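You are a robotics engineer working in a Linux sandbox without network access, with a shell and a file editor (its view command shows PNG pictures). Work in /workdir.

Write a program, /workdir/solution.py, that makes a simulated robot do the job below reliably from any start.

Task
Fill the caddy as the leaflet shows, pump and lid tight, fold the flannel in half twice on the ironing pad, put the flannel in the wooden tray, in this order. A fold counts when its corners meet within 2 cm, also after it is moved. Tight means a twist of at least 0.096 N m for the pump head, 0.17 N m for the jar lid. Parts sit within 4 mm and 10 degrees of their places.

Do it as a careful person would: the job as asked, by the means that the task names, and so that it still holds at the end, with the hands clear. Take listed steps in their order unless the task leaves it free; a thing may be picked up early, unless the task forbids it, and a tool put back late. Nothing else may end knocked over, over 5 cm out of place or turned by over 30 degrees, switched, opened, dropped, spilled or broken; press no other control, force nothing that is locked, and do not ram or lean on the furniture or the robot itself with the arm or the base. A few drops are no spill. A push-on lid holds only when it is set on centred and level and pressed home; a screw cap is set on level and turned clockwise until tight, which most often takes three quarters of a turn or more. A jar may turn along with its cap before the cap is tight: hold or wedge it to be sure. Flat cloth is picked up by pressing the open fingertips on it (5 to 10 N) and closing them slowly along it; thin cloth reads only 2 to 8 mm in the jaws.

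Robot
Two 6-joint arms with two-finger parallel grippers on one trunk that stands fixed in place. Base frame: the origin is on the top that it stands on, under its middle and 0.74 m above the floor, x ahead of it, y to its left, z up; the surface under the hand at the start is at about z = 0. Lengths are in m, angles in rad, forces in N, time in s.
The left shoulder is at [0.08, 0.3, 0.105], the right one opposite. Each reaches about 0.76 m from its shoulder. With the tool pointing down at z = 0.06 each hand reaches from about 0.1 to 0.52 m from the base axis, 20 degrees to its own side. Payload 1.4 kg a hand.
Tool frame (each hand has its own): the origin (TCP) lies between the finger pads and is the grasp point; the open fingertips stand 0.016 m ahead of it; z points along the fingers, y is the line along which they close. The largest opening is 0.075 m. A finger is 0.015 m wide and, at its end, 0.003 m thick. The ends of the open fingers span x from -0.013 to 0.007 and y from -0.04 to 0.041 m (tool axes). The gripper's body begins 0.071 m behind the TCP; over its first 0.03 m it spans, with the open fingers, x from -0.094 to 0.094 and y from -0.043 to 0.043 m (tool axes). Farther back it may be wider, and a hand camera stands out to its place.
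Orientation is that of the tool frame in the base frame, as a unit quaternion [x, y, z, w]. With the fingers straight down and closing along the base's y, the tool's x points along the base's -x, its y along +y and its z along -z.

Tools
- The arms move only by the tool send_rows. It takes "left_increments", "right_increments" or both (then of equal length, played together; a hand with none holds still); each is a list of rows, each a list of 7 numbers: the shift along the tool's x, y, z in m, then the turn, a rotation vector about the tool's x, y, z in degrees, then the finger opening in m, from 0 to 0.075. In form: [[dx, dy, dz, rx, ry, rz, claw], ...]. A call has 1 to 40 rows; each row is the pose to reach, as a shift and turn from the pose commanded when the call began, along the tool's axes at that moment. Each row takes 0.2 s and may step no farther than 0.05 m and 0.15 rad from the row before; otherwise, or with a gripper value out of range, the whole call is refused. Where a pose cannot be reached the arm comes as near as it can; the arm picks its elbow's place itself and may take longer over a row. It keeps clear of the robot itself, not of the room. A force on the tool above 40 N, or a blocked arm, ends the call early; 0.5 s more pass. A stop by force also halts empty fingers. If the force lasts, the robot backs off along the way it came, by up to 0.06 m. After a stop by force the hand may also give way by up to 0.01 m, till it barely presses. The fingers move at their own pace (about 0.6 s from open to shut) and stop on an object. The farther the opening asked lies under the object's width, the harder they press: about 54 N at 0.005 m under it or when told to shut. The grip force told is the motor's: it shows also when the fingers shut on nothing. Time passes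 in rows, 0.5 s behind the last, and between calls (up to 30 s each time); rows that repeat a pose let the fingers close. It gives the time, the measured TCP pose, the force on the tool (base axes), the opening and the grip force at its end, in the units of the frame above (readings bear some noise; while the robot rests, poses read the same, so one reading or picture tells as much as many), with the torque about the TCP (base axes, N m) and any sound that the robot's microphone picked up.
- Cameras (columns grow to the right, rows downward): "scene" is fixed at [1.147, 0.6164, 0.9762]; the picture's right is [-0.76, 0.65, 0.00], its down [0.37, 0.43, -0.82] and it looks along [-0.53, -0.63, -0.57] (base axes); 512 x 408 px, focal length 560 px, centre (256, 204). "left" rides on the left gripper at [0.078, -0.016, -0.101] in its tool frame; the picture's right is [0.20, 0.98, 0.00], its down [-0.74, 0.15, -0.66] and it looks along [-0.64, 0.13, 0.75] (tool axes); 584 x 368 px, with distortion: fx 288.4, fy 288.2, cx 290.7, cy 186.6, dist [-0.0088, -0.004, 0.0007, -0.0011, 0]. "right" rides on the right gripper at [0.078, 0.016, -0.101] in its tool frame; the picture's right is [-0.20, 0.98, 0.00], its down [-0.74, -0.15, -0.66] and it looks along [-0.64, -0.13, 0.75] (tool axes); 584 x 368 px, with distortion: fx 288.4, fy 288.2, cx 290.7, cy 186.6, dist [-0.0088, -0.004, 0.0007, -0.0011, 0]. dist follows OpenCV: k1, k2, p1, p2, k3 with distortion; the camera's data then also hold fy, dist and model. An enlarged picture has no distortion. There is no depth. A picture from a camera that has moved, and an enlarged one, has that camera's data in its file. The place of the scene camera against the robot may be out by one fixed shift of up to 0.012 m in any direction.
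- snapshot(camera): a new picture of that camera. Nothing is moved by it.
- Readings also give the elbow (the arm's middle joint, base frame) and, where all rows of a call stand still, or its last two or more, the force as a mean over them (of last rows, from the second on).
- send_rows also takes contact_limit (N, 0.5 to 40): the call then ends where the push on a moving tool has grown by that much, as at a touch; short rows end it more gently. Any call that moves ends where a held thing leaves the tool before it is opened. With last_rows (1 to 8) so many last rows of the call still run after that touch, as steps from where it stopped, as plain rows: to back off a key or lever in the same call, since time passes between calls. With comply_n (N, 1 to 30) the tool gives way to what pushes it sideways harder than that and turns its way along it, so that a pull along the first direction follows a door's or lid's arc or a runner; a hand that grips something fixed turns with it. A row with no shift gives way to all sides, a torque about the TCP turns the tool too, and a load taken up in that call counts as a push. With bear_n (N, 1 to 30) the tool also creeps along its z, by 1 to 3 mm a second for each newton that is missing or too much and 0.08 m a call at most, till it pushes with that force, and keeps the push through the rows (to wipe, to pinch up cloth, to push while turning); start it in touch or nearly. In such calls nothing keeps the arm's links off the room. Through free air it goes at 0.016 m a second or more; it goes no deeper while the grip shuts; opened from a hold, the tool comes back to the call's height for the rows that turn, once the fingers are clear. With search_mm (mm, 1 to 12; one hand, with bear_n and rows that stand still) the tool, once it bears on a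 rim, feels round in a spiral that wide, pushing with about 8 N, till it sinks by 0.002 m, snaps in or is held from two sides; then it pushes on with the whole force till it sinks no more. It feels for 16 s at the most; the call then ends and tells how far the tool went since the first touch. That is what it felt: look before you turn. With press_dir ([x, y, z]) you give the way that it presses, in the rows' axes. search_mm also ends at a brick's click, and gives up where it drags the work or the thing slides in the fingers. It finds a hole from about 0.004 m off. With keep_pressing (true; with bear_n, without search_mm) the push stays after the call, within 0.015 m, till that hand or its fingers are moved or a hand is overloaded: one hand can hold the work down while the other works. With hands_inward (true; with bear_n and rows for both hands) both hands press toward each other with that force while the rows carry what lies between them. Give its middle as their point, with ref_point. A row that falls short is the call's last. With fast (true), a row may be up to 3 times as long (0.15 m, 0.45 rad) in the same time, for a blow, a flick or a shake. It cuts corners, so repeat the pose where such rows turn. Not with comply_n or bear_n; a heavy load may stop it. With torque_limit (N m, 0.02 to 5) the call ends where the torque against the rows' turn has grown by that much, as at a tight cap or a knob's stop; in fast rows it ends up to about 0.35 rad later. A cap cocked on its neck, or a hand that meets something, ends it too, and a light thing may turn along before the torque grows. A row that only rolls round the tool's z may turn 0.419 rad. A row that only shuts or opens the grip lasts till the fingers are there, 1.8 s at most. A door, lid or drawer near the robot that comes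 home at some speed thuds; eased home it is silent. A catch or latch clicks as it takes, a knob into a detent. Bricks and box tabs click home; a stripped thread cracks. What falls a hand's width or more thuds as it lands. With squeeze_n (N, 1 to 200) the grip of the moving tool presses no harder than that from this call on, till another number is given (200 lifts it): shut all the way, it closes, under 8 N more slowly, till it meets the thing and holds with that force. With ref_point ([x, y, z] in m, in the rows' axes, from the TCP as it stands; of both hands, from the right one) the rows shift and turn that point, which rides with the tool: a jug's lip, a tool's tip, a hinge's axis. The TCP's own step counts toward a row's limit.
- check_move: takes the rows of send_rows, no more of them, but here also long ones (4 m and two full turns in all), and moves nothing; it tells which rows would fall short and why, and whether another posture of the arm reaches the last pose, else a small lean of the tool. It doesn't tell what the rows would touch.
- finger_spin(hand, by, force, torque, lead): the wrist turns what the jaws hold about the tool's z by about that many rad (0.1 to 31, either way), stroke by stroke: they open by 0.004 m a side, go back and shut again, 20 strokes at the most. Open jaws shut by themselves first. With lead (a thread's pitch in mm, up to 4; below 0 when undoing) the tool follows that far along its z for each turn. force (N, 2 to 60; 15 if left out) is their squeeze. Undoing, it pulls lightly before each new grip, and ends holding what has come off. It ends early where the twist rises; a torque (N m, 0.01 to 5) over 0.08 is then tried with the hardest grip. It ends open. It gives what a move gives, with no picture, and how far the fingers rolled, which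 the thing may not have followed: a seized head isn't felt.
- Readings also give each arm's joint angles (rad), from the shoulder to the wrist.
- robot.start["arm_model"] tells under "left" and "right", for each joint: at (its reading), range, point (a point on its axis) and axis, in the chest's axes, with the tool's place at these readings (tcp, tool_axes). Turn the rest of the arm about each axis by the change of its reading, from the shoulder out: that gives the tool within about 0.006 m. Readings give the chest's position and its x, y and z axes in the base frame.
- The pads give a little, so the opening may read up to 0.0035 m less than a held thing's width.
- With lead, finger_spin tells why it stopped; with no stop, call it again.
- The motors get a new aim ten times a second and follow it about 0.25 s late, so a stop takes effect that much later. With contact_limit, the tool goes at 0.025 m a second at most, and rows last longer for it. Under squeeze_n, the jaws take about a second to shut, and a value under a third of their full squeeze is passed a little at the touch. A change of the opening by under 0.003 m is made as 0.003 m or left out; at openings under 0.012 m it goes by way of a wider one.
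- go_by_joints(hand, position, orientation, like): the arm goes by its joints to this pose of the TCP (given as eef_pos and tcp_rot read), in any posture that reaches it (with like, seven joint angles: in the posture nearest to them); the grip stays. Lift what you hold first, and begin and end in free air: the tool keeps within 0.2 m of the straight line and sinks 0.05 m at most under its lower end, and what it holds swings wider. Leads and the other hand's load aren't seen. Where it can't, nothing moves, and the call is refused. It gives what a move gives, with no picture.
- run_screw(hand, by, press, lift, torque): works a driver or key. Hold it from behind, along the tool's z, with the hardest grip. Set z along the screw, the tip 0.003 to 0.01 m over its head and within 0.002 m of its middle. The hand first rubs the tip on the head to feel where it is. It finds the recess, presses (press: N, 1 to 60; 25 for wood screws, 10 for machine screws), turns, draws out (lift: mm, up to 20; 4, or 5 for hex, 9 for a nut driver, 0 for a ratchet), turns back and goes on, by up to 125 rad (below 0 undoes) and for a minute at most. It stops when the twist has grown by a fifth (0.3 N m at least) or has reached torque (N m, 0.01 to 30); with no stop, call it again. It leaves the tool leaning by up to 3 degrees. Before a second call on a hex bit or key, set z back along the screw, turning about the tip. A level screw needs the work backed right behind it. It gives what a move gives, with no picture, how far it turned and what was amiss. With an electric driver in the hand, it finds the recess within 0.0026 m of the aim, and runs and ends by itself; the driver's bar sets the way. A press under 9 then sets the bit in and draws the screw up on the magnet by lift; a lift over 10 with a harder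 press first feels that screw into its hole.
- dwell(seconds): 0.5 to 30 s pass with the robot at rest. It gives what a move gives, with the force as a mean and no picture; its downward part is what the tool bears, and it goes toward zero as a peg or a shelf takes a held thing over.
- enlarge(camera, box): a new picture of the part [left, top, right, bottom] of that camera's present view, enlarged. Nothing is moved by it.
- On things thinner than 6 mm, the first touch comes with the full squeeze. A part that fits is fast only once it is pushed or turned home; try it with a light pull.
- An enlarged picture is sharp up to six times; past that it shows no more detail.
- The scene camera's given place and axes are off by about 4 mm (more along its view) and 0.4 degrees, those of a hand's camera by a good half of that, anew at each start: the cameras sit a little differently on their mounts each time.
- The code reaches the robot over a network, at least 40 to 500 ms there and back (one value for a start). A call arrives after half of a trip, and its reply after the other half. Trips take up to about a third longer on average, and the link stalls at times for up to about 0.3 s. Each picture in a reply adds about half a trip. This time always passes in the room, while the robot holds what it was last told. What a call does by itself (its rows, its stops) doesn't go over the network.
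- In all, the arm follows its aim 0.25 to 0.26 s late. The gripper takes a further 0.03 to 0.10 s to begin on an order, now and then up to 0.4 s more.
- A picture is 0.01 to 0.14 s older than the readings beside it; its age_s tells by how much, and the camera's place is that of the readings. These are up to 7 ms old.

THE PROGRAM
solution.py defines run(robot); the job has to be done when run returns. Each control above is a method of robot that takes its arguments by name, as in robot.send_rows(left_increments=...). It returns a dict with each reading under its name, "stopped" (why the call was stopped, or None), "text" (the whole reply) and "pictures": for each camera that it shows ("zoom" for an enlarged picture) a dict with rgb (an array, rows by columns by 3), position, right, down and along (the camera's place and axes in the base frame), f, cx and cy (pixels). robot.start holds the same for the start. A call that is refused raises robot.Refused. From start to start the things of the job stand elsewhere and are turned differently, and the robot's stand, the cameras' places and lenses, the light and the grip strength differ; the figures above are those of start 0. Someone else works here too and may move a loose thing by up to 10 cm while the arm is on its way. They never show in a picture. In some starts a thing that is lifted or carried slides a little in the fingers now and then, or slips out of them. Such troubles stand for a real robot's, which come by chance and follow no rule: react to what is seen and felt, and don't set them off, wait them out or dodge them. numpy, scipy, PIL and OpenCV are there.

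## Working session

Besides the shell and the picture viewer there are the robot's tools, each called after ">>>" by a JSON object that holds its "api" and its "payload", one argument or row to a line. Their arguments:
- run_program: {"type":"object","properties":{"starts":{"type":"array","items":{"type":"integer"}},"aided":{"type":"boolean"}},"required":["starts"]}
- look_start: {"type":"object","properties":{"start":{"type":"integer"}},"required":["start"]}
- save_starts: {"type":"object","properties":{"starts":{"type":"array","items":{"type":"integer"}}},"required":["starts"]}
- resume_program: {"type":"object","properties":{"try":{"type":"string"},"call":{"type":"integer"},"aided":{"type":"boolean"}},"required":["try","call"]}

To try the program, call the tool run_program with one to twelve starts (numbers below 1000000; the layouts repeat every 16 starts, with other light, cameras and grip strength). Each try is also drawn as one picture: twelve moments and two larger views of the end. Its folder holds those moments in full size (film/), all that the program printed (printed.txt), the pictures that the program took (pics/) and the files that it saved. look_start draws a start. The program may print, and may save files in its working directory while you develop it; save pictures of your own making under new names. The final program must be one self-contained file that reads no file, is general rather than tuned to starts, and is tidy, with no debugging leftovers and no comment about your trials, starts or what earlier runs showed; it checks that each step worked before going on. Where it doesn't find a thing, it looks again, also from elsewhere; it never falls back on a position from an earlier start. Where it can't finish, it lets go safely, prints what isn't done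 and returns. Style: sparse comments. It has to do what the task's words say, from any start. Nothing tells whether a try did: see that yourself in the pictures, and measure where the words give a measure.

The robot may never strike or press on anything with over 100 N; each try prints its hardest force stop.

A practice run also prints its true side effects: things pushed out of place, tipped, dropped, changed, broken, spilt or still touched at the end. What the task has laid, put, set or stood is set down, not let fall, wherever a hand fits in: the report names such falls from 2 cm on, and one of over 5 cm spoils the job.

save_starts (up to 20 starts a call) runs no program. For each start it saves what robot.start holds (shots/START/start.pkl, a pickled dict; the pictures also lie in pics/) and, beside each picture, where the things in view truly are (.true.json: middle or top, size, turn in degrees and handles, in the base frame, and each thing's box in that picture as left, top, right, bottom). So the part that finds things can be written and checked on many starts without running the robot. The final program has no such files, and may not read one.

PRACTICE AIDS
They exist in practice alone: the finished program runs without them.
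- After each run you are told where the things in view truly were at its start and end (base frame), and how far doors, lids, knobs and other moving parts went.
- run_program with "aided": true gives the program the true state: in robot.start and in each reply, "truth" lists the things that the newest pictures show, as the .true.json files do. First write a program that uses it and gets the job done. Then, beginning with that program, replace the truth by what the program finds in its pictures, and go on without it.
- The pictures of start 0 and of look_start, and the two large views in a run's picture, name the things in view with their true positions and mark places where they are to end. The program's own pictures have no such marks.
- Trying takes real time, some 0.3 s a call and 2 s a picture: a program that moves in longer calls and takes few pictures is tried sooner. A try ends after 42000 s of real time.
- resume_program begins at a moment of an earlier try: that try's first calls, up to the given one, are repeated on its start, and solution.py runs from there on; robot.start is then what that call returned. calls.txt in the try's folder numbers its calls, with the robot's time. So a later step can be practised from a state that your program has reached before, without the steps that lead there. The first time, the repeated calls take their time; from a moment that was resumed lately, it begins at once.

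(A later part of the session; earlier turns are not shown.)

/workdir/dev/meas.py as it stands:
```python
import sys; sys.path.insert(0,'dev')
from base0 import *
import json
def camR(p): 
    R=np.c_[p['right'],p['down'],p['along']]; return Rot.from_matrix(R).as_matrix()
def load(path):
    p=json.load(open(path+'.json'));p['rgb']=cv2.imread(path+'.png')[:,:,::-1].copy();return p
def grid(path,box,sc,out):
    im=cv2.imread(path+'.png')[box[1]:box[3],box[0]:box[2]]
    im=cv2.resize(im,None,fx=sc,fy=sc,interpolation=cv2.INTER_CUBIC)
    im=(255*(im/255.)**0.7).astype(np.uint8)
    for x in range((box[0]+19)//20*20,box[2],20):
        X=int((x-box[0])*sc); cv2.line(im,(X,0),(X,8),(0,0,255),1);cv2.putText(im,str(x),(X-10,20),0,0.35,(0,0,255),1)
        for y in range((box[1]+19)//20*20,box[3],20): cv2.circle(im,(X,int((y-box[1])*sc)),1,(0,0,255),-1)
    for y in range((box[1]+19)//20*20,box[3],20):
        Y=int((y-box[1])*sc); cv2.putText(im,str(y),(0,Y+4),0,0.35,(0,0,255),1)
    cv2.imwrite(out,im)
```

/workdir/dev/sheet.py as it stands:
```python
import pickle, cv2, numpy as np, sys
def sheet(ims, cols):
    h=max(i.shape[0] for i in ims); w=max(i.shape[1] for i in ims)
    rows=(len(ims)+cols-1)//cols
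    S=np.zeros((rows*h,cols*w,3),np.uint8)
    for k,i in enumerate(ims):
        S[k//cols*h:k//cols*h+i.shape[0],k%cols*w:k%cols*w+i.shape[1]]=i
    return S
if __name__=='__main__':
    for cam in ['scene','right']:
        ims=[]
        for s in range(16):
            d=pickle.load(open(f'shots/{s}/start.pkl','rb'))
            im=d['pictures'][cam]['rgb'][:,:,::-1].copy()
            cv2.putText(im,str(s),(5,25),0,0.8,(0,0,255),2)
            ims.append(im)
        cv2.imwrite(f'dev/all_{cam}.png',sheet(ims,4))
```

```bash
cd /workdir; cat dev/vis0.py
```

```text
import numpy as np, cv2
from scipy.spatial.transform import Rotation as Rot
from scipy import ndimage
MM=1e-3
def unit(v): return v/np.maximum(np.linalg.norm(v,axis=-1,keepdims=True),1e-12)
def carry(T,P): return P@T[:3,:3].T+T[:3,3]
def ring(r,z,x=0,y=0,bulge=0):
    a=np.linspace(0,2*np.pi,max(16,int(r*2.5)),endpoint=False);c,s=np.cos(a),np.sin(a)
    return np.c_[x+r*c,y+r*s,z+0*a,-s,c,0*a,bulge+0*a]
def line(a,b,bulge=0):
    a,b=np.array(a,float),np.array(b,float);n=max(3,int(np.linalg.norm(b-a)/2.5))
    t=(np.arange(n)[:,None]+0.5)/n
    return np.c_[a+(b-a)*t,np.tile(unit(b-a),(n,1)),np.full(n,bulge)]
def rect(x0,x1,y0,y1,z,bulge=0):
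    c=[(x0,y0,z),(x1,y0,z),(x1,y1,z),(x0,y1,z)]
    return np.vstack([line(c[i-1],c[i],bulge) for i in range(4)])
def side(r,z0,z1): return line((0,0,z0),(0,0,z1),r)
def posts(x0,x1,y0,y1,z0,z1,bulge=0): return np.vstack([line((x,y,z0),(x,y,z1),bulge) for x in (x0,x1) for y in (y0,y1)])
def cyl(r,z0,z1,x=0,y=0,round_=0):
    def d(P):
        a=np.hypot(P[...,0]-x,P[...,1]-y)-r+round_;b=abs(P[...,2]-(z0+z1)/2)-(z1-z0)/2+round_
        return np.hypot(np.maximum(a,0),np.maximum(b,0))+np.minimum(np.maximum(a,b),0)-round_
    return d
def box(x0,x1,y0,y1,z0,z1,round_=0):
    c=np.array([x0+x1,y0+y1,z0+z1])/2;h=np.array([x1-x0,y1-y0,z1-z0])/2-round_
    def d(P):
        q=abs(P-c)-h
        return np.linalg.norm(np.maximum(q,0),axis=-1)+np.minimum(q.max(-1),0)-round_
    return d
class Shape:
    def __init__(s,solids,holes,edges):
        s.solids,s.holes=solids,holes
        s.ids=np.concatenate([np.full(len(e),i) for i,e in enumerate(edges)])
        e=np.vstack(edges);b=e[:,6]>0
        s.ids=np.r_[s.ids,s.ids[b]]
        e=np.vstack([e,e[b]*[1,1,1,1,1,1,-1]])
        s.P,s.T,s.bulge=e[:,:3]*MM,e[:,3:6],e[:,6]*MM
        s.mid=(s.P.min(0)+s.P.max(0))/2;s.reach=(np.linalg.norm(s.P-s.mid,axis=1)+abs(s.bulge)).max()+2*MM
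    def dist(s,P):
        P=P/MM;d=np.min([f(P) for f in s.solids],0)
        for f in s.holes: d=np.maximum(d,-f(P))
        return d*MM
    def outline(s,eye):
        v=eye-s.P;v=v-s.T*(v*s.T).sum(1)[:,None];d=np.linalg.norm(v,axis=1)
        k=np.clip(abs(s.bulge)/d,0,1);v=v/d[:,None]
        return s.P+(s.bulge*np.sqrt(1-k*k))[:,None]*np.cross(s.T,v)+(abs(s.bulge)*k)[:,None]*v
    def hides(s,P,eye,margin):
        v=unit(eye-P);along=((s.mid-P)*v).sum(1)
        off2=((s.mid-P)**2).sum(1)-along**2;R=s.reach+max(margin,0)
        idx=np.flatnonzero((off2<R*R)&(along>-R));hit=np.zeros(len(P),bool)
        half=np.sqrt(R*R-off2[idx]);t=np.maximum(along[idx]-half,0.5*MM);end=along[idx]+half
        while len(idx):
            d=s.dist(P[idx]+v[idx]*t[:,None])-margin
            hit[idx[d<0]]=True;t=t+np.maximum(d,0.7*MM);go=(d>=0)&(t<end)
            idx,t,end=idx[go],t[go],end[go]
        return hit
def shapes(D={}):
    g=lambda k,v:D.setdefault(k,v)
    S={}
    W=[g('w1',-102),g('w2',-36),g('w3',30)];r=g('wr',26.1);st=g('step',66);bx=g('bx',40.5);b0=g('b0',73);b1=g('b1',130.5);bz=g('bz',13);fl=g('fl',6)
    S['caddy']=Shape([box(-48,48,-138,st,0,18),box(-48,48,0,138,0,bz)],[cyl(r,fl,30,0,y) for y in W]+[box(-bx,bx,b0,b1,fl,30)],
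        [rect(-48,48,-138,st,18),rect(-48,48,-138,138,0.3),line((-48,st,bz),(-48,138,bz)),line((48,st,bz),(48,138,bz)),line((-48,138,bz),(48,138,bz)),rect(-bx,bx,b0,b1,bz),rect(-bx,bx,b0,b1,fl)]+[ring(r,z,0,y) for y in W for z in (18,fl)])
    n=g('neck',11.5);ni=g('necki',8);nz=g('neckz',86);sr=g('shr',16);sz=g('shz',69);br=g('bot_r',25);bb=g('bot_b',2)
    S['bottle']=Shape([cyl(br,0,50,round_=bb),cyl(br,20,sz+sr,round_=sr),cyl(n,60,98)],[cyl(ni,60,110)],[side(br,3,sz),ring(br-bb,bb,bulge=bb),ring(br-sr,sz,bulge=sr),ring(n,98),ring(ni,98),side(n,nz,97),ring(n,nz)])
    jr=g('jar_r',25);jz=g('jar_z',32);jn=g('jar_n',23.3);ji=g('jar_i',20.5);jb=g('jar_b',2)
    S['jar']=Shape([cyl(jr,0,jz,round_=1),cyl(jn,10,42)],[cyl(ji,40,50)],[side(jr,3,jz-1),ring(jr-jb,jb,bulge=jb),ring(jr,jz),side(jn,jz+1,41),ring(jn,42),ring(ji,42)])
    hr=g('hol_r',25);hz=g('hol_z',27);hn=g('hol_n',22.3);hi=g('hol_i',20);hf=g('hol_f',26);hb=g('hol_b',2)
    S['holder']=Shape([cyl(hr,0,hz,round_=1),cyl(hn,10,33)],[cyl(hi,hf,50)],[side(hr,3,hz-1),ring(hr-hb,hb,bulge=hb),ring(hr,hz),ring(hn,33),ring(hi,33),ring(hi,hf)])
    tr=g('tea_r',19);tz=g('tea_z',13);ti=g('tea_i',18.3)
    S['tealight']=Shape([cyl(tr,0,tz)],[],[side(tr,1,tz),ring(tr,0),ring(ti,tz)])
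    so=g('sh_r',25.5);si=g('sh_i',23.3)
    S['shade']=Shape([cyl(so,0,55)],[cyl(si,-5,60)],[side(so,1,54),ring(so,0),ring(so,55),ring(si,55)])
    lr=g('lid_r',26);lt=g('lid_t',1.5)
    S['lid']=Shape([cyl(lr,0,14,round_=1)],[],[side(lr,1,13),ring(lr,0),ring(lr-lt,14-lt,bulge=lt),ring(lr-lt*0.5,14)])
    dx=g('dish_x',27.5);dy=g('dish_y',39.5);dw=g('dish_w',4);df=g('dish_f',8)
    S['dish']=Shape([box(-dx,dx,-dy,dy,0,16)],[box(dw-dx,dx-dw,dw-dy,dy-dw,df,30)],[rect(-dx,dx,-dy,dy,16),rect(-dx,dx,-dy,dy,0),posts(-dx,dx,-dy,dy,1,15),rect(dw-dx,dx-dw,dw-dy,dy-dw,16),rect(dw-dx,dx-dw,dw-dy,dy-dw,df)])
    rx=g('rest_x',22.5);ry=g('rest_y',34.5);sw=g('slat',8);rz=g('rest_z',11)
    ys=np.linspace(-ry,ry-sw,6)
    S['rest']=Shape([box(-rx,rx,-ry,ry,0,rz)]+[box(-rx,rx,y,y+sw,5,16) for y in ys],[],[rect(-rx,rx,y,y+sw,16) for y in ys]+[line((x,-ry,0),(x,ry,0)) for x in (-rx,rx)]+[posts(-rx,rx,-ry,ry,1,15)])
    sx=g('soap_x',21);sy=g('soap_y',32.5);sb=g('soap_b',6)
    a=(sb-sx,sx-sb,sb-sy,sy-sb)
    S['soap']=Shape([box(-sx,sx,-sy,sy,0,21,round_=sb)],[],[rect(*a,sb,sb),rect(*a,21-sb,sb),posts(*a,sb,21-sb,sb)])
    S['block']=Shape([box(-26,26,-26,26,0,54)],[],[rect(-26,26,-26,26,54),rect(-26,26,-26,26,0),posts(-26,26,-26,26,1,53)])
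    cr=g('col_r',15.3);cz=g('col_z',17);pr=g('head_r',9);pz=g('head_z',30);nz=g('noz_z',35.5);nr=g('noz_r',3.2);sr=g('stem',3.8);ct=g('col_t',14.6)
    S['pump']=Shape([cyl(cr,0,cz),cyl(sr,-47,35),cyl(pr,pz,40),box(0,28.5,-nr,nr,nz-nr,nz+nr,round_=nr*0.9)],[],
        [side(cr,1,cz-2),ring(cr,0),ring(ct,cz),side(sr,cz+1,pz),side(pr,pz,39),ring(pr,40),ring(pr,pz),line((pr+1,0,nz),(28,0,nz),nr)])
    return S
class View:
    def __init__(s,pic,T=None):
        s.rgb=pic['rgb'];s.f=np.array([pic['f'],pic.get('fy',pic['f'])]);s.c=np.array([pic['cx'],pic['cy']])-0.5
        s.k=np.array(pic.get('dist',np.zeros(5)),float)
        s.T=np.eye(4);s.T[:3,:3]=Rot.from_matrix(np.c_[pic['right'],pic['down'],pic['along']]).as_matrix();s.T[:3,3]=pic['position']
        s.told=s.T.copy()
        s.img=cv2.GaussianBlur(np.log(s.rgb.astype(np.float32)+40),(0,0),0.7);s.h,s.w=s.rgb.shape[:2]
        s.mask=np.zeros((s.h,s.w),bool)
    def project(s,X):
        C=(X-s.T[:3,3])@s.T[:3,:3];x=C[...,:2]/np.maximum(C[...,2:],1e-3)
        r2=np.minimum((x*x).sum(-1,keepdims=True),3);u,v=x[...,:1],x[...,1:];k1,k2,p1,p2=s.k[:4]
        x=x*(1+k1*r2+k2*r2*r2)+np.concatenate([2*p1*u*v+p2*(r2+2*u*u),p1*(r2+2*v*v)+2*p2*u*v],-1)*(r2<3)
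        return x*s.f+s.c
    def ray(s,uv):
        uv=np.array(uv,float).reshape(-1,1,2)
        x=cv2.undistortPoints(uv,np.array([[s.f[0],0,s.c[0]],[0,s.f[1],s.c[1]],[0,0,1]]),s.k)[:,0]
        return np.c_[x,np.ones(len(x))]@s.T[:3,:3].T
    def plane(s,uv,z):
        d=s.ray(uv);return s.T[:3,3]+d*((z-s.T[2,3])/d[:,2:])
    def sample(s,uv):
        sh=uv.shape[:-1];m=uv.reshape(sh[0],-1,2).astype(np.float32)
        return cv2.remap(s.img,m,None,cv2.INTER_LINEAR,borderMode=cv2.BORDER_REPLICATE).reshape(*sh,3)
def visible(view,name,poses,S):
    T=poses[name];sh=S[name];eye=view.T[:3,3];Ti=np.linalg.inv(T);e=carry(Ti,eye)
    L=sh.outline(e);X=carry(T,L);uv=view.project(X)
    ok=(uv[:,0]>3)&(uv[:,0]<view.w-4)&(uv[:,1]>3)&(uv[:,1]<view.h-4)
    idx=np.flatnonzero(ok);idx=idx[~view.mask[uv[idx,1].round().astype(int),uv[idx,0].round().astype(int)]]
    idx=idx[~sh.hides(L[idx],e,-0.3*MM)]
    for o,To in poses.items():
        if o!=name and len(idx):
            Ti=np.linalg.inv(To);idx=idx[~S[o].hides(carry(Ti,X[idx]),carry(Ti,eye),-0.3*MM)]
    return idx
def normals(view,T,sh,idx):
    X=carry(T,sh.outline(carry(np.linalg.inv(T),view.T[:3,3]))[idx]);uv=view.project(X)
    t=unit(view.project(X+sh.T[idx]@T[:3,:3].T*1e-4)-uv)
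    return X,uv,np.c_[-t[:,1],t[:,0]]
def profile(view,uv,n,span):
    o=np.arange(-2*span-2,2*span+3)*0.5;t=np.c_[n[:,1],-n[:,0]]
    p=sum(view.sample(uv[:,None]+n[:,None]*o[:,None]+k*t[:,None]) for k in (-1.2,0,1.2))/3
    return o[1:-1],np.linalg.norm(p[:,2:]-p[:,:-2],axis=-1)
def nearest_edge(view,uv,n,span):
    o,g=profile(view,uv,n,span)
    mid=g[:,1:-1];peak=(mid>=g[:,:-2])&(mid>g[:,2:])
    score=np.where(peak,np.sqrt(mid)*np.exp(-0.5*(o[1:-1]/(0.7*span))**2),0);j=score.argmax(1)+1;i=np.arange(len(j))
    a,b,c=g[i,j-1],g[i,j],g[i,j+1]
    off=o[j]+0.25*(a-c)/np.minimum(a-2*b+c,-1e-6)
    return off,np.where(score.max(1)>0,np.clip((b-0.015)/0.06,0,1),0)
def rotv(v): return Rot.from_rotvec(v).as_matrix()
def nudge(T,d):
    N=T.copy();N[:3,:3]=rotv(d[3:])@T[:3,:3];N[:3,3]+=d[:3];return N
def draw(view,poses,S,sc=2):
    im=cv2.resize(view.rgb[:,:,::-1],None,fx=sc,fy=sc,interpolation=cv2.INTER_CUBIC)
    im=(255*(im/255.)**0.75).astype(np.uint8)
    for n in poses:
        idx=visible(view,n,poses,S)
        if len(idx):
            for u in normals(view,poses[n],S[n],idx)[1]: cv2.circle(im,tuple((((u+0.5)*sc-0.5)*8).round().astype(int)),8,(255,0,255),-1,cv2.LINE_AA,3)
    return im
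NAMES={'dispenser bottle':'bottle','hand cream jar':'jar','tealight holder':'holder','red tealight':'tealight','amber glass shade':'shade','soap dish':'dish','slatted soap rest':'rest','honey soap':'soap','jar lid':'lid','bamboo caddy':'caddy','pump block':'block'}
def flat(x,y,yaw=0,z=0):
    T=np.eye(4);T[:3,:3]=rotv([0,0,yaw]);T[:3,3]=x,y,z;return T
def truth_poses(things):
    P={}
    for t in things:
        n=NAMES.get(t['name'])
        if n: P[n]=flat(*t['centre'][:2],np.radians(t['yaw']-(90 if n=='caddy' else 0)))
        if n=='block': P['pump']=flat(*t['centre'][:2],np.radians(t['yaw']-90),0.054)
    return P
def logr(R): return Rot.from_matrix(R).as_rotvec()
def gap(A,B): return np.r_[A[:3,3]-B[:3,3],logr(A[:3,:3]@B[:3,:3].T)]
FINGER=np.array([[5,0,16],[5,3,16],[-7,0,16],[-7,3,16],[6,8.5,-9],[-29,9,-9],[-29,0,-9],[7,24,-50],[-60,22,-42],[-60,0,-42],[-94,24,-53],[-94,0,-53],[7,0,-70],[7,25,-70],[-94,25,-70]])*MM
def finger_mask(view,mount,w,grow=7):
    m=np.zeros((view.h,view.w),np.uint8);T=view.T@np.linalg.inv(mount)
    hulls=[(FINGER[i]+[0,w/2,0])*[1,s,1] for s in (1,-1) for i in ([0,1,2,3,4,5,6],[4,5,6,7,8,9,10,11,12,13,14])]
    hulls+=[np.array([[x,y,z] for x in (-.09,.006) for y in ys for z in (zz,-.085)]) for ys,zz in (((-w/2,.035-w/2),-.063),((-.04,.04),-.069))]
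    for H in hulls: cv2.fillConvexPoly(m,cv2.convexHull(np.clip(view.project(carry(T,H)),-9000,9000).round().astype(np.int32)),1)
    g=int(grow*view.f[0]/288)
    return cv2.distanceTransform(1-m,cv2.DIST_L2,3)<=g
def coarse(view,poses,S,deg=7,step=0.5):
    X=[];Tn=[]
    for n in poses:
        idx=visible(view,n,poses,S)[::2]
        if len(idx):
            x=normals(view,poses[n],S[n],idx)[0];X.append(x);Tn.append(S[n].T[idx]@poses[n][:3,:3].T)
    X=np.vstack(X);Tn=np.vstack(Tn);T0=view.T.copy()
    uv=view.project(X);t=unit(view.project(X+Tn*1e-4)-uv);n=np.c_[-t[:,1],t[:,0]]
    im=cv2.GaussianBlur(view.img,(0,0),1.0);gx=cv2.Sobel(im,-1,1,0)/8;gy=cv2.Sobel(im,-1,0,1)/8
    K=8;M=[]
    for a in np.arange(K)*np.pi/K:
        g=np.linalg.norm(gx*np.cos(a)+gy*np.sin(a),axis=2)-np.linalg.norm(-gx*np.sin(a)+gy*np.cos(a),axis=2)
        g=np.clip(g/0.04,-1,1);g[view.mask]=0;M.append(np.pad(cv2.GaussianBlur(g,(0,0),1.5),1))
    M=np.array(M);k=np.round(np.arctan2(n[:,1],n[:,0])/np.pi*K).astype(int)%K
    best=(-9,None);r=np.radians(np.arange(-deg,deg+.01,step))
    d=(X-T0[:3,3])@T0[:3,:3]
    for c in np.radians(np.arange(-deg,deg+.01,1.0)):
        W=np.array([[a,b,c] for a in r for b in r]);C=np.einsum('nj,mjk->mnk',d,Rot.from_rotvec(W).as_matrix())
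        u=(C[...,:2]/C[...,2:]*view.f+view.c).round().astype(int)+1
        s=M[k,np.clip(u[...,1],0,view.h+1),np.clip(u[...,0],0,view.w+1)].mean(1)
        if s.max()>best[0]: best=(s.max(),W[s.argmax()])
    view.T=T0.copy();view.T[:3,:3]=T0[:3,:3]@rotv(best[1]);return best
def rows_for(view,name,poses,S,idx,span):
    X,uv,n=normals(view,poses[name],S[name],idx)
    off,w=nearest_edge(view,uv,n,span)
    G=np.stack([((view.project(X+e*1e-5)-uv)*n).sum(1)/1e-5 for e in np.eye(3)],1)
    return X,G,off,w
def adjust(views,poses,S,sig,spans=(6,6,4,4,3,2,2),groups=None):
    prior={n:poses[n].copy() for n in sig};names=list(sig)
    groups=groups or list(range(len(views)));ng=max(groups)+1;N=6*(ng+len(names))
    first={g:views[groups.index(g)] for g in range(ng)};cam0={g:v.T.copy() for g,v in first.items()}
    for it,span in enumerate(spans):
        if it in (0,2,5): vis=[{n:visible(v,n,poses,S) for n in poses} for v in views]
        H=np.zeros((N,N));b=np.zeros(N);stat=[]
        for g,v in first.items():
            s=slice(6*g,6*g+6);W=np.diag(1/np.array(v.sigma)**2);H[s,s]+=W;b[s]+=W@gap(cam0[g],v.T)
        for j,n in enumerate(names):
            s=slice(6*(ng+j),6*(ng+j)+6);W=np.diag(1/np.array(sig[n])**2);H[s,s]+=W;b[s]+=W@gap(prior[n],poses[n])
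        for v,g,vi in zip(views,groups,vis):
            z=max(1,v.f[0]/900)
            for n,idx in vi.items():
                if not len(idx): continue
                X,G,off,w=rows_for(v,n,poses,S,idx,int(span*z))
                sg=np.hypot(0.6,0.2*MM*np.linalg.norm(G,axis=1))
                w=w/(1+(off/(sg*span/2.5))**2)**1.5;stat.append((v,n,idx,off,w,G,sg));w=w/sg**2/4
                J=-np.c_[G,np.cross(X-v.T[:3,3],G)];I=np.arange(6*g,6*g+6)
                if n in sig:
                    j=ng+names.index(n);J=np.c_[J,G,np.cross(X-poses[n][:3,3],G)];I=np.r_[I,6*j:6*j+6]
                H[np.ix_(I,I)]+=J.T@(J*w[:,None]);b[I]+=J.T@(w*off)
        d=np.linalg.solve(H,b).reshape(-1,6)
        for v,g in zip(views,groups): v.T=nudge(v.T,d[g])
        for j,n in enumerate(names): poses[n]=nudge(poses[n],d[ng+j])
    return stat,np.linalg.inv(H)
```

```bash
cd /workdir; cat dev/m5.py dev/m6.py dev/e4.py; cat shots/0/pics/*scene.true.json | head -c 6000
```

```text
import sys,time; sys.path.insert(0,'dev')
from meas import *
from vis0 import *
S=shapes({'dish_f':10.5})
run=sys.argv[1];st=int(run.split('start')[1])
P=truth_poses(json.load(open(f'shots/{st}/pics/000_scene.true.json'))['things'])
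D=[d for d in pickle.load(open(f'runs/{run}/data.pkl','rb')) if d['kind']=='right']
V=[];K=[]
for d in D:
    v=View(d['pic']);mount=inv(d['T'])@v.T;v.mask=finger_mask(v,mount,d['w'],10);v.sigma=[.01]*3+[.05]*3
    try: b=coarse(v,P,S,deg=8)
    except Exception as e: print('skip');continue
    if b[0]<0.45: print('low',b[0]);continue
    adjust([v],P,S,{});V.append(v);v.mount=mount;K.append(d)
sig={n:[.001,.001,1e-5,1e-4,1e-4,0.02] for n in P if n!='caddy'}
stt,C=adjust(V,P,S,sig)
out=[]
for i,(v,d) in enumerate(zip(V,K)):
    Tt=v.T@inv(v.mount);g=gap(Tt,d['T'])
    out.append(dict(q=d['q'],T=d['T'],Tt=Tt,cam=v.T,mount=v.mount,C=C[6*i:6*i+6,6*i:6*i+6],cmd=d['cmd'],tag=d.get('tag'),F=d.get('F')))
pickle.dump(dict(out=out,P=P,cams=[v.T for v in V],pics=[d['pic'] for d in K],w=[d['w'] for d in K]),open(f'dev/fit_{st}.pkl','wb'))
import sys; sys.path.insert(0,'dev')
from meas import *
from vis0 import *
from scipy.optimize import least_squares
for st in (0,2,3,8,9):
  F=pickle.load(open(f'dev/fit_{st}.pkl','rb'));O=F['out']
  if st==9: O=O[:-6]
  k=Kin(pickle.load(open(f'shots/{st}/start.pkl','rb'))['arm_model']['right'],np.array([0,0,.105]))
  for o in O:
    o['qq']=k.ik(o['T'],o['q'],-1);o['qc']=k.ik(o['cmd'],o['q'],-1)
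    T,P,A=k.fk(o['qq'],True);ms=[(1,(P[1]+P[2])/2,1.3),(2,(P[2]+P[3])/2,1.0),(3,P[4],0.45),(4,P[5],0.4),(5,carry(T,np.array([-.035,0,-.09])),0.7)]
    o['g']=np.array([sum(A[j]@np.cross(c-P[j],[0,0,-9.81*m]) for i,c,m in ms if i>=j) for j in range(6)])
  for name,sg in [('off',dict(off=.1,mt=.003)),('off+base',dict(off=.1,mt=.003,bt=.02)),('off+base+flex',dict(off=.1,mt=.003,bt=.02,fl=.01)),('+br',dict(off=.1,mt=.003,bt=.02,fl=.01,br=.03)),('+lash',dict(off=.1,mt=.003,bt=.02,fl=.01,br=.03,la=.01))]:
    s=np.r_[[sg['off']]*6,[sg['mt']]*3,[.004]*3,[sg.get('bt',1e-7)]*3,[sg.get('br',1e-7)]*3,[sg.get('fl',1e-7)]*6,[sg.get('la',1e-7)]*6]
    def errs(z):
        x=z*s;E=[]
        for o in O:
            T=k.fk(o['qq']+x[:6]+x[18:24]*o['g']+x[24:30]*np.tanh((o['qc']-o['qq'])/0.002))
            B=pose(rotv(x[15:18]),x[12:15]);M=nudge(o['mount'],x[6:12])
            E.append(gap(o['cam']@inv(M),B@T))
        return np.array(E)
    r=least_squares(lambda z:np.r_[(errs(z)/([.001]*3+[.003]*3)).ravel(),z],np.zeros(30),loss='soft_l1',f_scale=2)
    E=errs(r.x);x=r.x*s
    print(st,name,'rms',(E.std(0)*[1e3,1e3,1e3,57,57,57]).round(2))
    if name in('off+base+flex','+lash'): print('    off',np.degrees(x[:6]).round(2),'mt',(x[6:9]*1e3).round(1),'bt',(x[12:15]*1e3).round(1),np.degrees(x[15:18]).round(2),'flex',np.degrees(x[18:24]).round(2),'lash',np.degrees(x[24:]).round(2))
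def run(robot):
    a=Arm(robot,'right')
    def tilt(yaw,pit,p):
        az=np.arctan2(p[1]+0.3,p[0]-0.06)
        return pose(rotv(np.radians(pit)*np.array([np.sin(az),-np.cos(az),0]))@down(yaw),p)
    p=a.T[:3,3].copy();p[2]=0.14;p[0]+=0.03
    a.line(pose(down(0,0),p))
    G=tilt(-60,20,[0.23,-0.68,0.15]);a.joint(G);G[2,3]=0.06;a.line(G)
    rng=np.random.default_rng(1)
    q0=a.kin.ik(G,a.q);D=[]
    def go(q,n=1,hold=0):
        qa=a.kin.ik(a.cmd,a.q,-1)
        a.send([a.kin.fk(qa+(q-qa)*t) for t in np.arange(1,n+1)/n]+[a.kin.fk(q)]*hold)
        D.append(dict(qc=q.copy(),q=a.kin.ik(a.T,a.q,-1),qr=a.q,n=n,hold=hold,F=a.F,M=a.M,T=a.T,t=a.r['time']))
    q=q0.copy()
    for i in range(150):
        s=rng.choice([0.001,0.003,0.008]);q=q+rng.normal(size=6)*s-0.05*(q-q0)
        go(q,int(rng.choice([1,3])),int(rng.choice([0,0,3])))
    for i in range(10): go(q)
    pickle.dump(D,open('data.pkl','wb'))
{"time_s": 0.0, "things": [{"name": "dispenser bottle", "centre": [0.331, -0.718, 0.049], "size": [0.05, 0.05, 0.098], "yaw": 115.0, "tilt": 0, "foot_top_z": [0.0, 0.098], "box": [178, 159, 195, 191]}, {"name": "hand cream jar", "centre": [0.336, -0.536, 0.021], "size": [0.05, 0.05, 0.042], "yaw": 95.0, "tilt": 0, "foot_top_z": [0.0, 0.042], "box": [211, 196, 228, 216]}, {"name": "tealight holder", "centre": [0.423, -0.653, 0.017], "size": [0.05, 0.05, 0.033], "yaw": 89.0, "tilt": 0, "foot_top_z": [0.0, 0.033], "box": [166, 193, 183, 210]}, {"name": "red tealight", "centre": [0.422, -0.572, 0.008], "size": [0.038, 0.038, 0.016], "yaw": 62.0, "tilt": 0, "foot_top_z": [0.0, 0.016], "box": [183, 209, 196, 221]}, {"name": "amber glass shade", "centre": [0.423, -0.491, 0.028], "size": [0.051, 0.051, 0.055], "yaw": 89.0, "tilt": 0, "foot_top_z": [0.0, 0.055], "box": [195, 209,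 214, 235]}, {"name": "soap dish", "centre": [0.496, -0.669, 0.008], "size": [0.055, 0.079, 0.016], "yaw": -173.0, "tilt": 0, "foot_top_z": [0.0, 0.016], "box": [136, 200, 167, 221]}, {"name": "slatted soap rest", "centre": [0.335, -0.472, 0.008], "size": [0.045, 0.069, 0.016], "yaw": 90.0, "tilt": 0, "foot_top_z": [0.0, 0.016], "box": [219, 209, 247, 229]}, {"name": "honey soap", "centre": [0.495, -0.511, 0.011], "size": [0.042, 0.065, 0.021], "yaw": 171.0, "tilt": 0, "foot_top_z": [0.0, 0.021], "box": [170, 224, 191, 243]}, {"name": "pump head", "centre": [0.351, -0.62, 0.051], "size": [0.031, 0.044, 0.087], "yaw": 95.0, "tilt": 0, "foot_top_z": [0.007, 0.094], "box": [192, 174, 206, 189]}, {"name": "jar lid", "centre": [0.415, -0.771, 0.007], "size": [0.052, 0.052, 0.014], "yaw": 91.0, "tilt": 0, "foot_top_z": [0.0, 0.014], "box": [148, 181, 165, 194]}, {"name": "flannel", "centre": [0.324, -0.249, 0.025], "corners": [[0.48, -0.384, 0.026], [0.459, -0.103, 0.027], [0.176, -0.119, 0.025], [0.197, -0.4, 0.025]], "top_z": 0.028, "own_corners": [[0.48, -0.384, 0.026], [0.459, -0.103, 0.027], [0.176, -0.119, 0.025], [0.197, -0.4, 0.025]], "lies_open": 1.0, "box": [211, 207, 361, 300]}, {"name": "ironing pad", "top": [0.325, -0.25, 0.022], "size": [0.326, 0.326], "yaw": 92.0}, {"name": "wooden tray", "top": [0.231, 0.061, 0.005], "size": [0.198, 0.198], "yaw": 82.0}, {"name": "bamboo caddy", "centre": [0.23, -0.615, 0.009], "size": [0.276, 0.096, 0.018], "yaw": 90.0, "tilt": 0, "foot_top_z": [0.0, 0.018], "box": [194, 163, 271, 213]}, {"name": "caddy leaflet", "centre": [0.059, -0.654, 0.133], "size": [0.42, 0.193, 0.265], "yaw": 90.0, "tilt": 0, "foot_top_z": [0.0, 0.265], "box": [205, 91, 324, 202]}, {"name": "pump block", "centre": [0.344, -0.621, 0.027], "size": [0.052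, 0.052, 0.054], "yaw": 95.0, "tilt": 0, "foot_top_z": [0.0, 0.054], "box": [189, 182, 213, 207]}]}
```

View /workdir/start0/pics/000_scene.png

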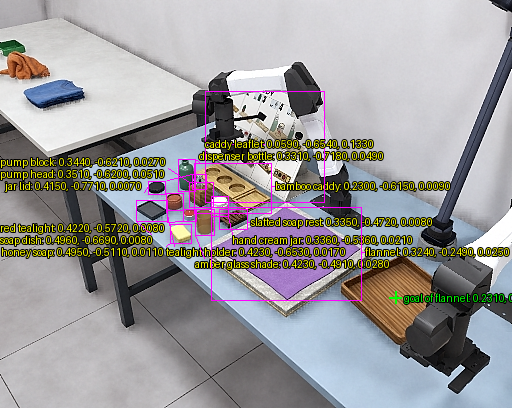

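```bash
cd /workdir; ls runs/003_start3/pics runs/005_start0/pics | head -80; cat dev/sh.py; cat dev/e3.py; cat runs/005_start0/calls.txt | head -20
```

```text
runs/003_start3/pics:
000_left.json
000_left.png
000_right.json
000_right.png
000_scene.json
000_scene.png
005_zoom.json
005_zoom.png
006_zoom.json
006_zoom.png
007_zoom.json
007_zoom.png
008_zoom.json
008_zoom.png
009_zoom.json
009_zoom.png
010_zoom.json
010_zoom.png
011_zoom.json
011_zoom.png

runs/005_start0/pics:
000_left.json
000_left.png
000_right.json
000_right.png
000_scene.json
000_scene.png
003_right.json
003_right.png
006_right.json
006_right.png
008_right.json
008_right.png
010_right.json
010_right.png
013_right.json
013_right.png
015_right.json
015_right.png
018_right.json
018_right.png
020_right.json
020_right.png
023_right.json
023_right.png
025_right.json
025_right.png
028_right.json
028_right.png
030_right.json
030_right.png
032_right.json
032_right.png
035_right.json
035_right.png
037_right.json
037_right.png
039_right.json
039_right.png
042_right.json
042_right.png
045_right.json
045_right.png
047_right.json
047_right.png
050_right.json
050_right.png
052_right.json
052_right.png
055_right.json
055_right.png
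061_right.json
061_right.png
064_right.json
064_right.png
067_right.json
067_right.png
071_right.json
import sys,glob,cv2,os
sys.path.insert(0,'dev')
from sheet import sheet
cols=int(sys.argv[1]); sc=float(sys.argv[2]); fs=sys.argv[3:]
ims=[]
for f in fs:
    im=cv2.imread(f); im=cv2.resize(im,None,fx=sc,fy=sc,interpolation=cv2.INTER_CUBIC if sc>1 else cv2.INTER_AREA)
    cv2.putText(im,os.path.basename(f)[:-4],(3,14),0,0.5,(0,0,255),1);ims.append(im)
cv2.imwrite('dev/v.png',sheet(ims,cols))
def run(robot):
    a=Arm(robot,'right')
    D=[]
    def snap(tag):
        r=robot.snapshot(camera='right')
        D.append(dict(kind='right',tag=tag,pic=r['pictures']['right'],T=a.T.copy(),q=a.q.copy(),w=a.w,cmd=a.cmd.copy(),F=a.F,M=a.M,truth=r.get('truth')))
    c=np.array([t for t in robot.start['truth'] if t['name']=='bamboo caddy'][0]['centre']);c[2]=0
    p=a.T[:3,3].copy();p[2]=0.14;p[0]+=0.03
    a.line(pose(down(0,0),p))
    def tilt(yaw,pit,p):
        az=np.arctan2(p[1]+0.3,p[0]-0.06)
        return pose(rotv(np.radians(pit)*np.array([np.sin(az),-np.cos(az),0]))@down(yaw),p)
    rng=np.random.default_rng(int(robot.start['left_eef_pos'][0]*1e5))
    n=0
    while n<22:
        p=c+[rng.uniform(0.0,0.16),rng.uniform(-0.06,0.14),rng.uniform(0.14,0.2)];az=np.degrees(np.arctan2(p[1]+0.3,p[0]-0.06))
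        G=tilt(np.clip(az+rng.uniform(-70,70),-130,0),rng.uniform(0,30),p)
        if a.kin.ik(G,a.q) is None: continue
        a.joint(G);snap('rand');n+=1
    G=tilt(-60,12,c+[0.0,0.04,0.1]);G[2,3]=0.15
    a.joint(G);G[2,3]=0.07;a.line(G)
    for ax in range(3):
        for sgn in (1,-1):
            H=G.copy();H[ax,3]+=0.015*sgn;a.line(H);a.line(G);print('from',ax,sgn,a.err(),a.F);snap('from')
    for ax in range(3):
        for k in [1,2,3,4,5,6,5,4,3,2,1,0]:
            H=G.copy();H[ax,3]+=0.001*k;a.line(H);print(ax,k,((a.T[:3,3]-G[:3,3])*1000).round(1),a.F,a.q)
    for i in range(3):
        a.read(robot.dwell(seconds=2));print(a.err(),a.F)
    print(a.r['text'])
    pickle.dump(D,open('data.pkl','wb'))
1 1.1 s send_rows
2 3.5 s send_rows
3 3.8 s snapshot
4 6.1 s send_rows
5 6.4 s snapshot
6 8.4 s send_rows
7 8.7 s snapshot
8 10.3 s send_rows
9 10.6 s snapshot
10 13.4 s send_rows
11 13.6 s snapshot
12 15.8 s send_rows
13 16.1 s snapshot
14 18.4 s send_rows
15 18.7 s snapshot
16 21.9 s send_rows
17 22.2 s snapshot
18 23.5 s send_rows
19 23.8 s snapshot
20 27.3 s send_rows
```

View /workdir/dev/b.png

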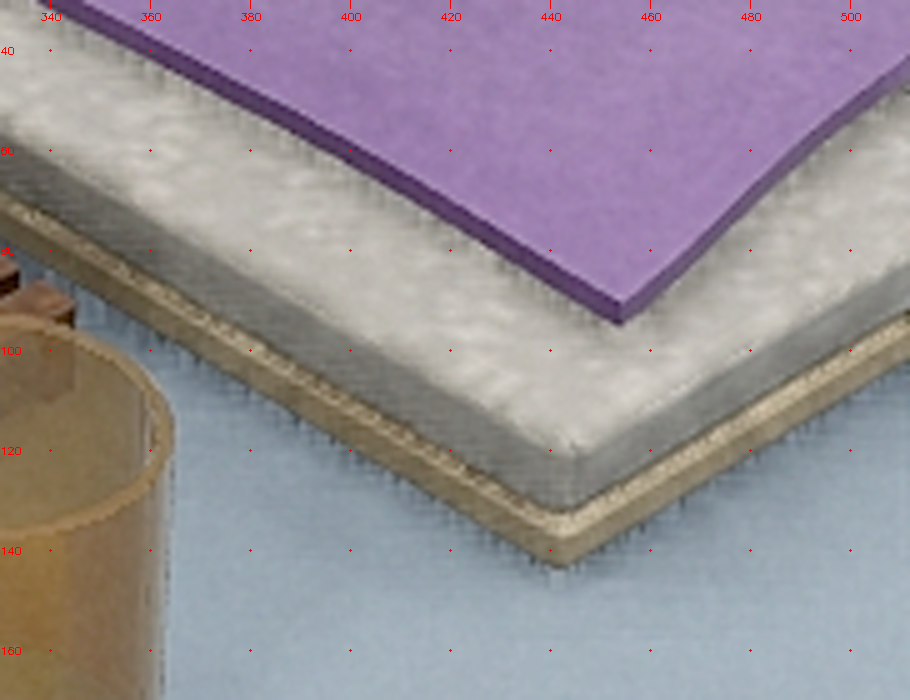

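```bash
cd /workdir; python3 dev/sh.py 3 1 runs/003_start3/pics/00[5-9]_zoom.png runs/003_start3/pics/010_zoom.png; cp dev/v.png dev/v1.png; python3 dev/sh.py 3 0.9 runs/005_start0/pics/0{03,06,08,10,13,15,18,20,23}_right.png
```

```text
(no output)
```

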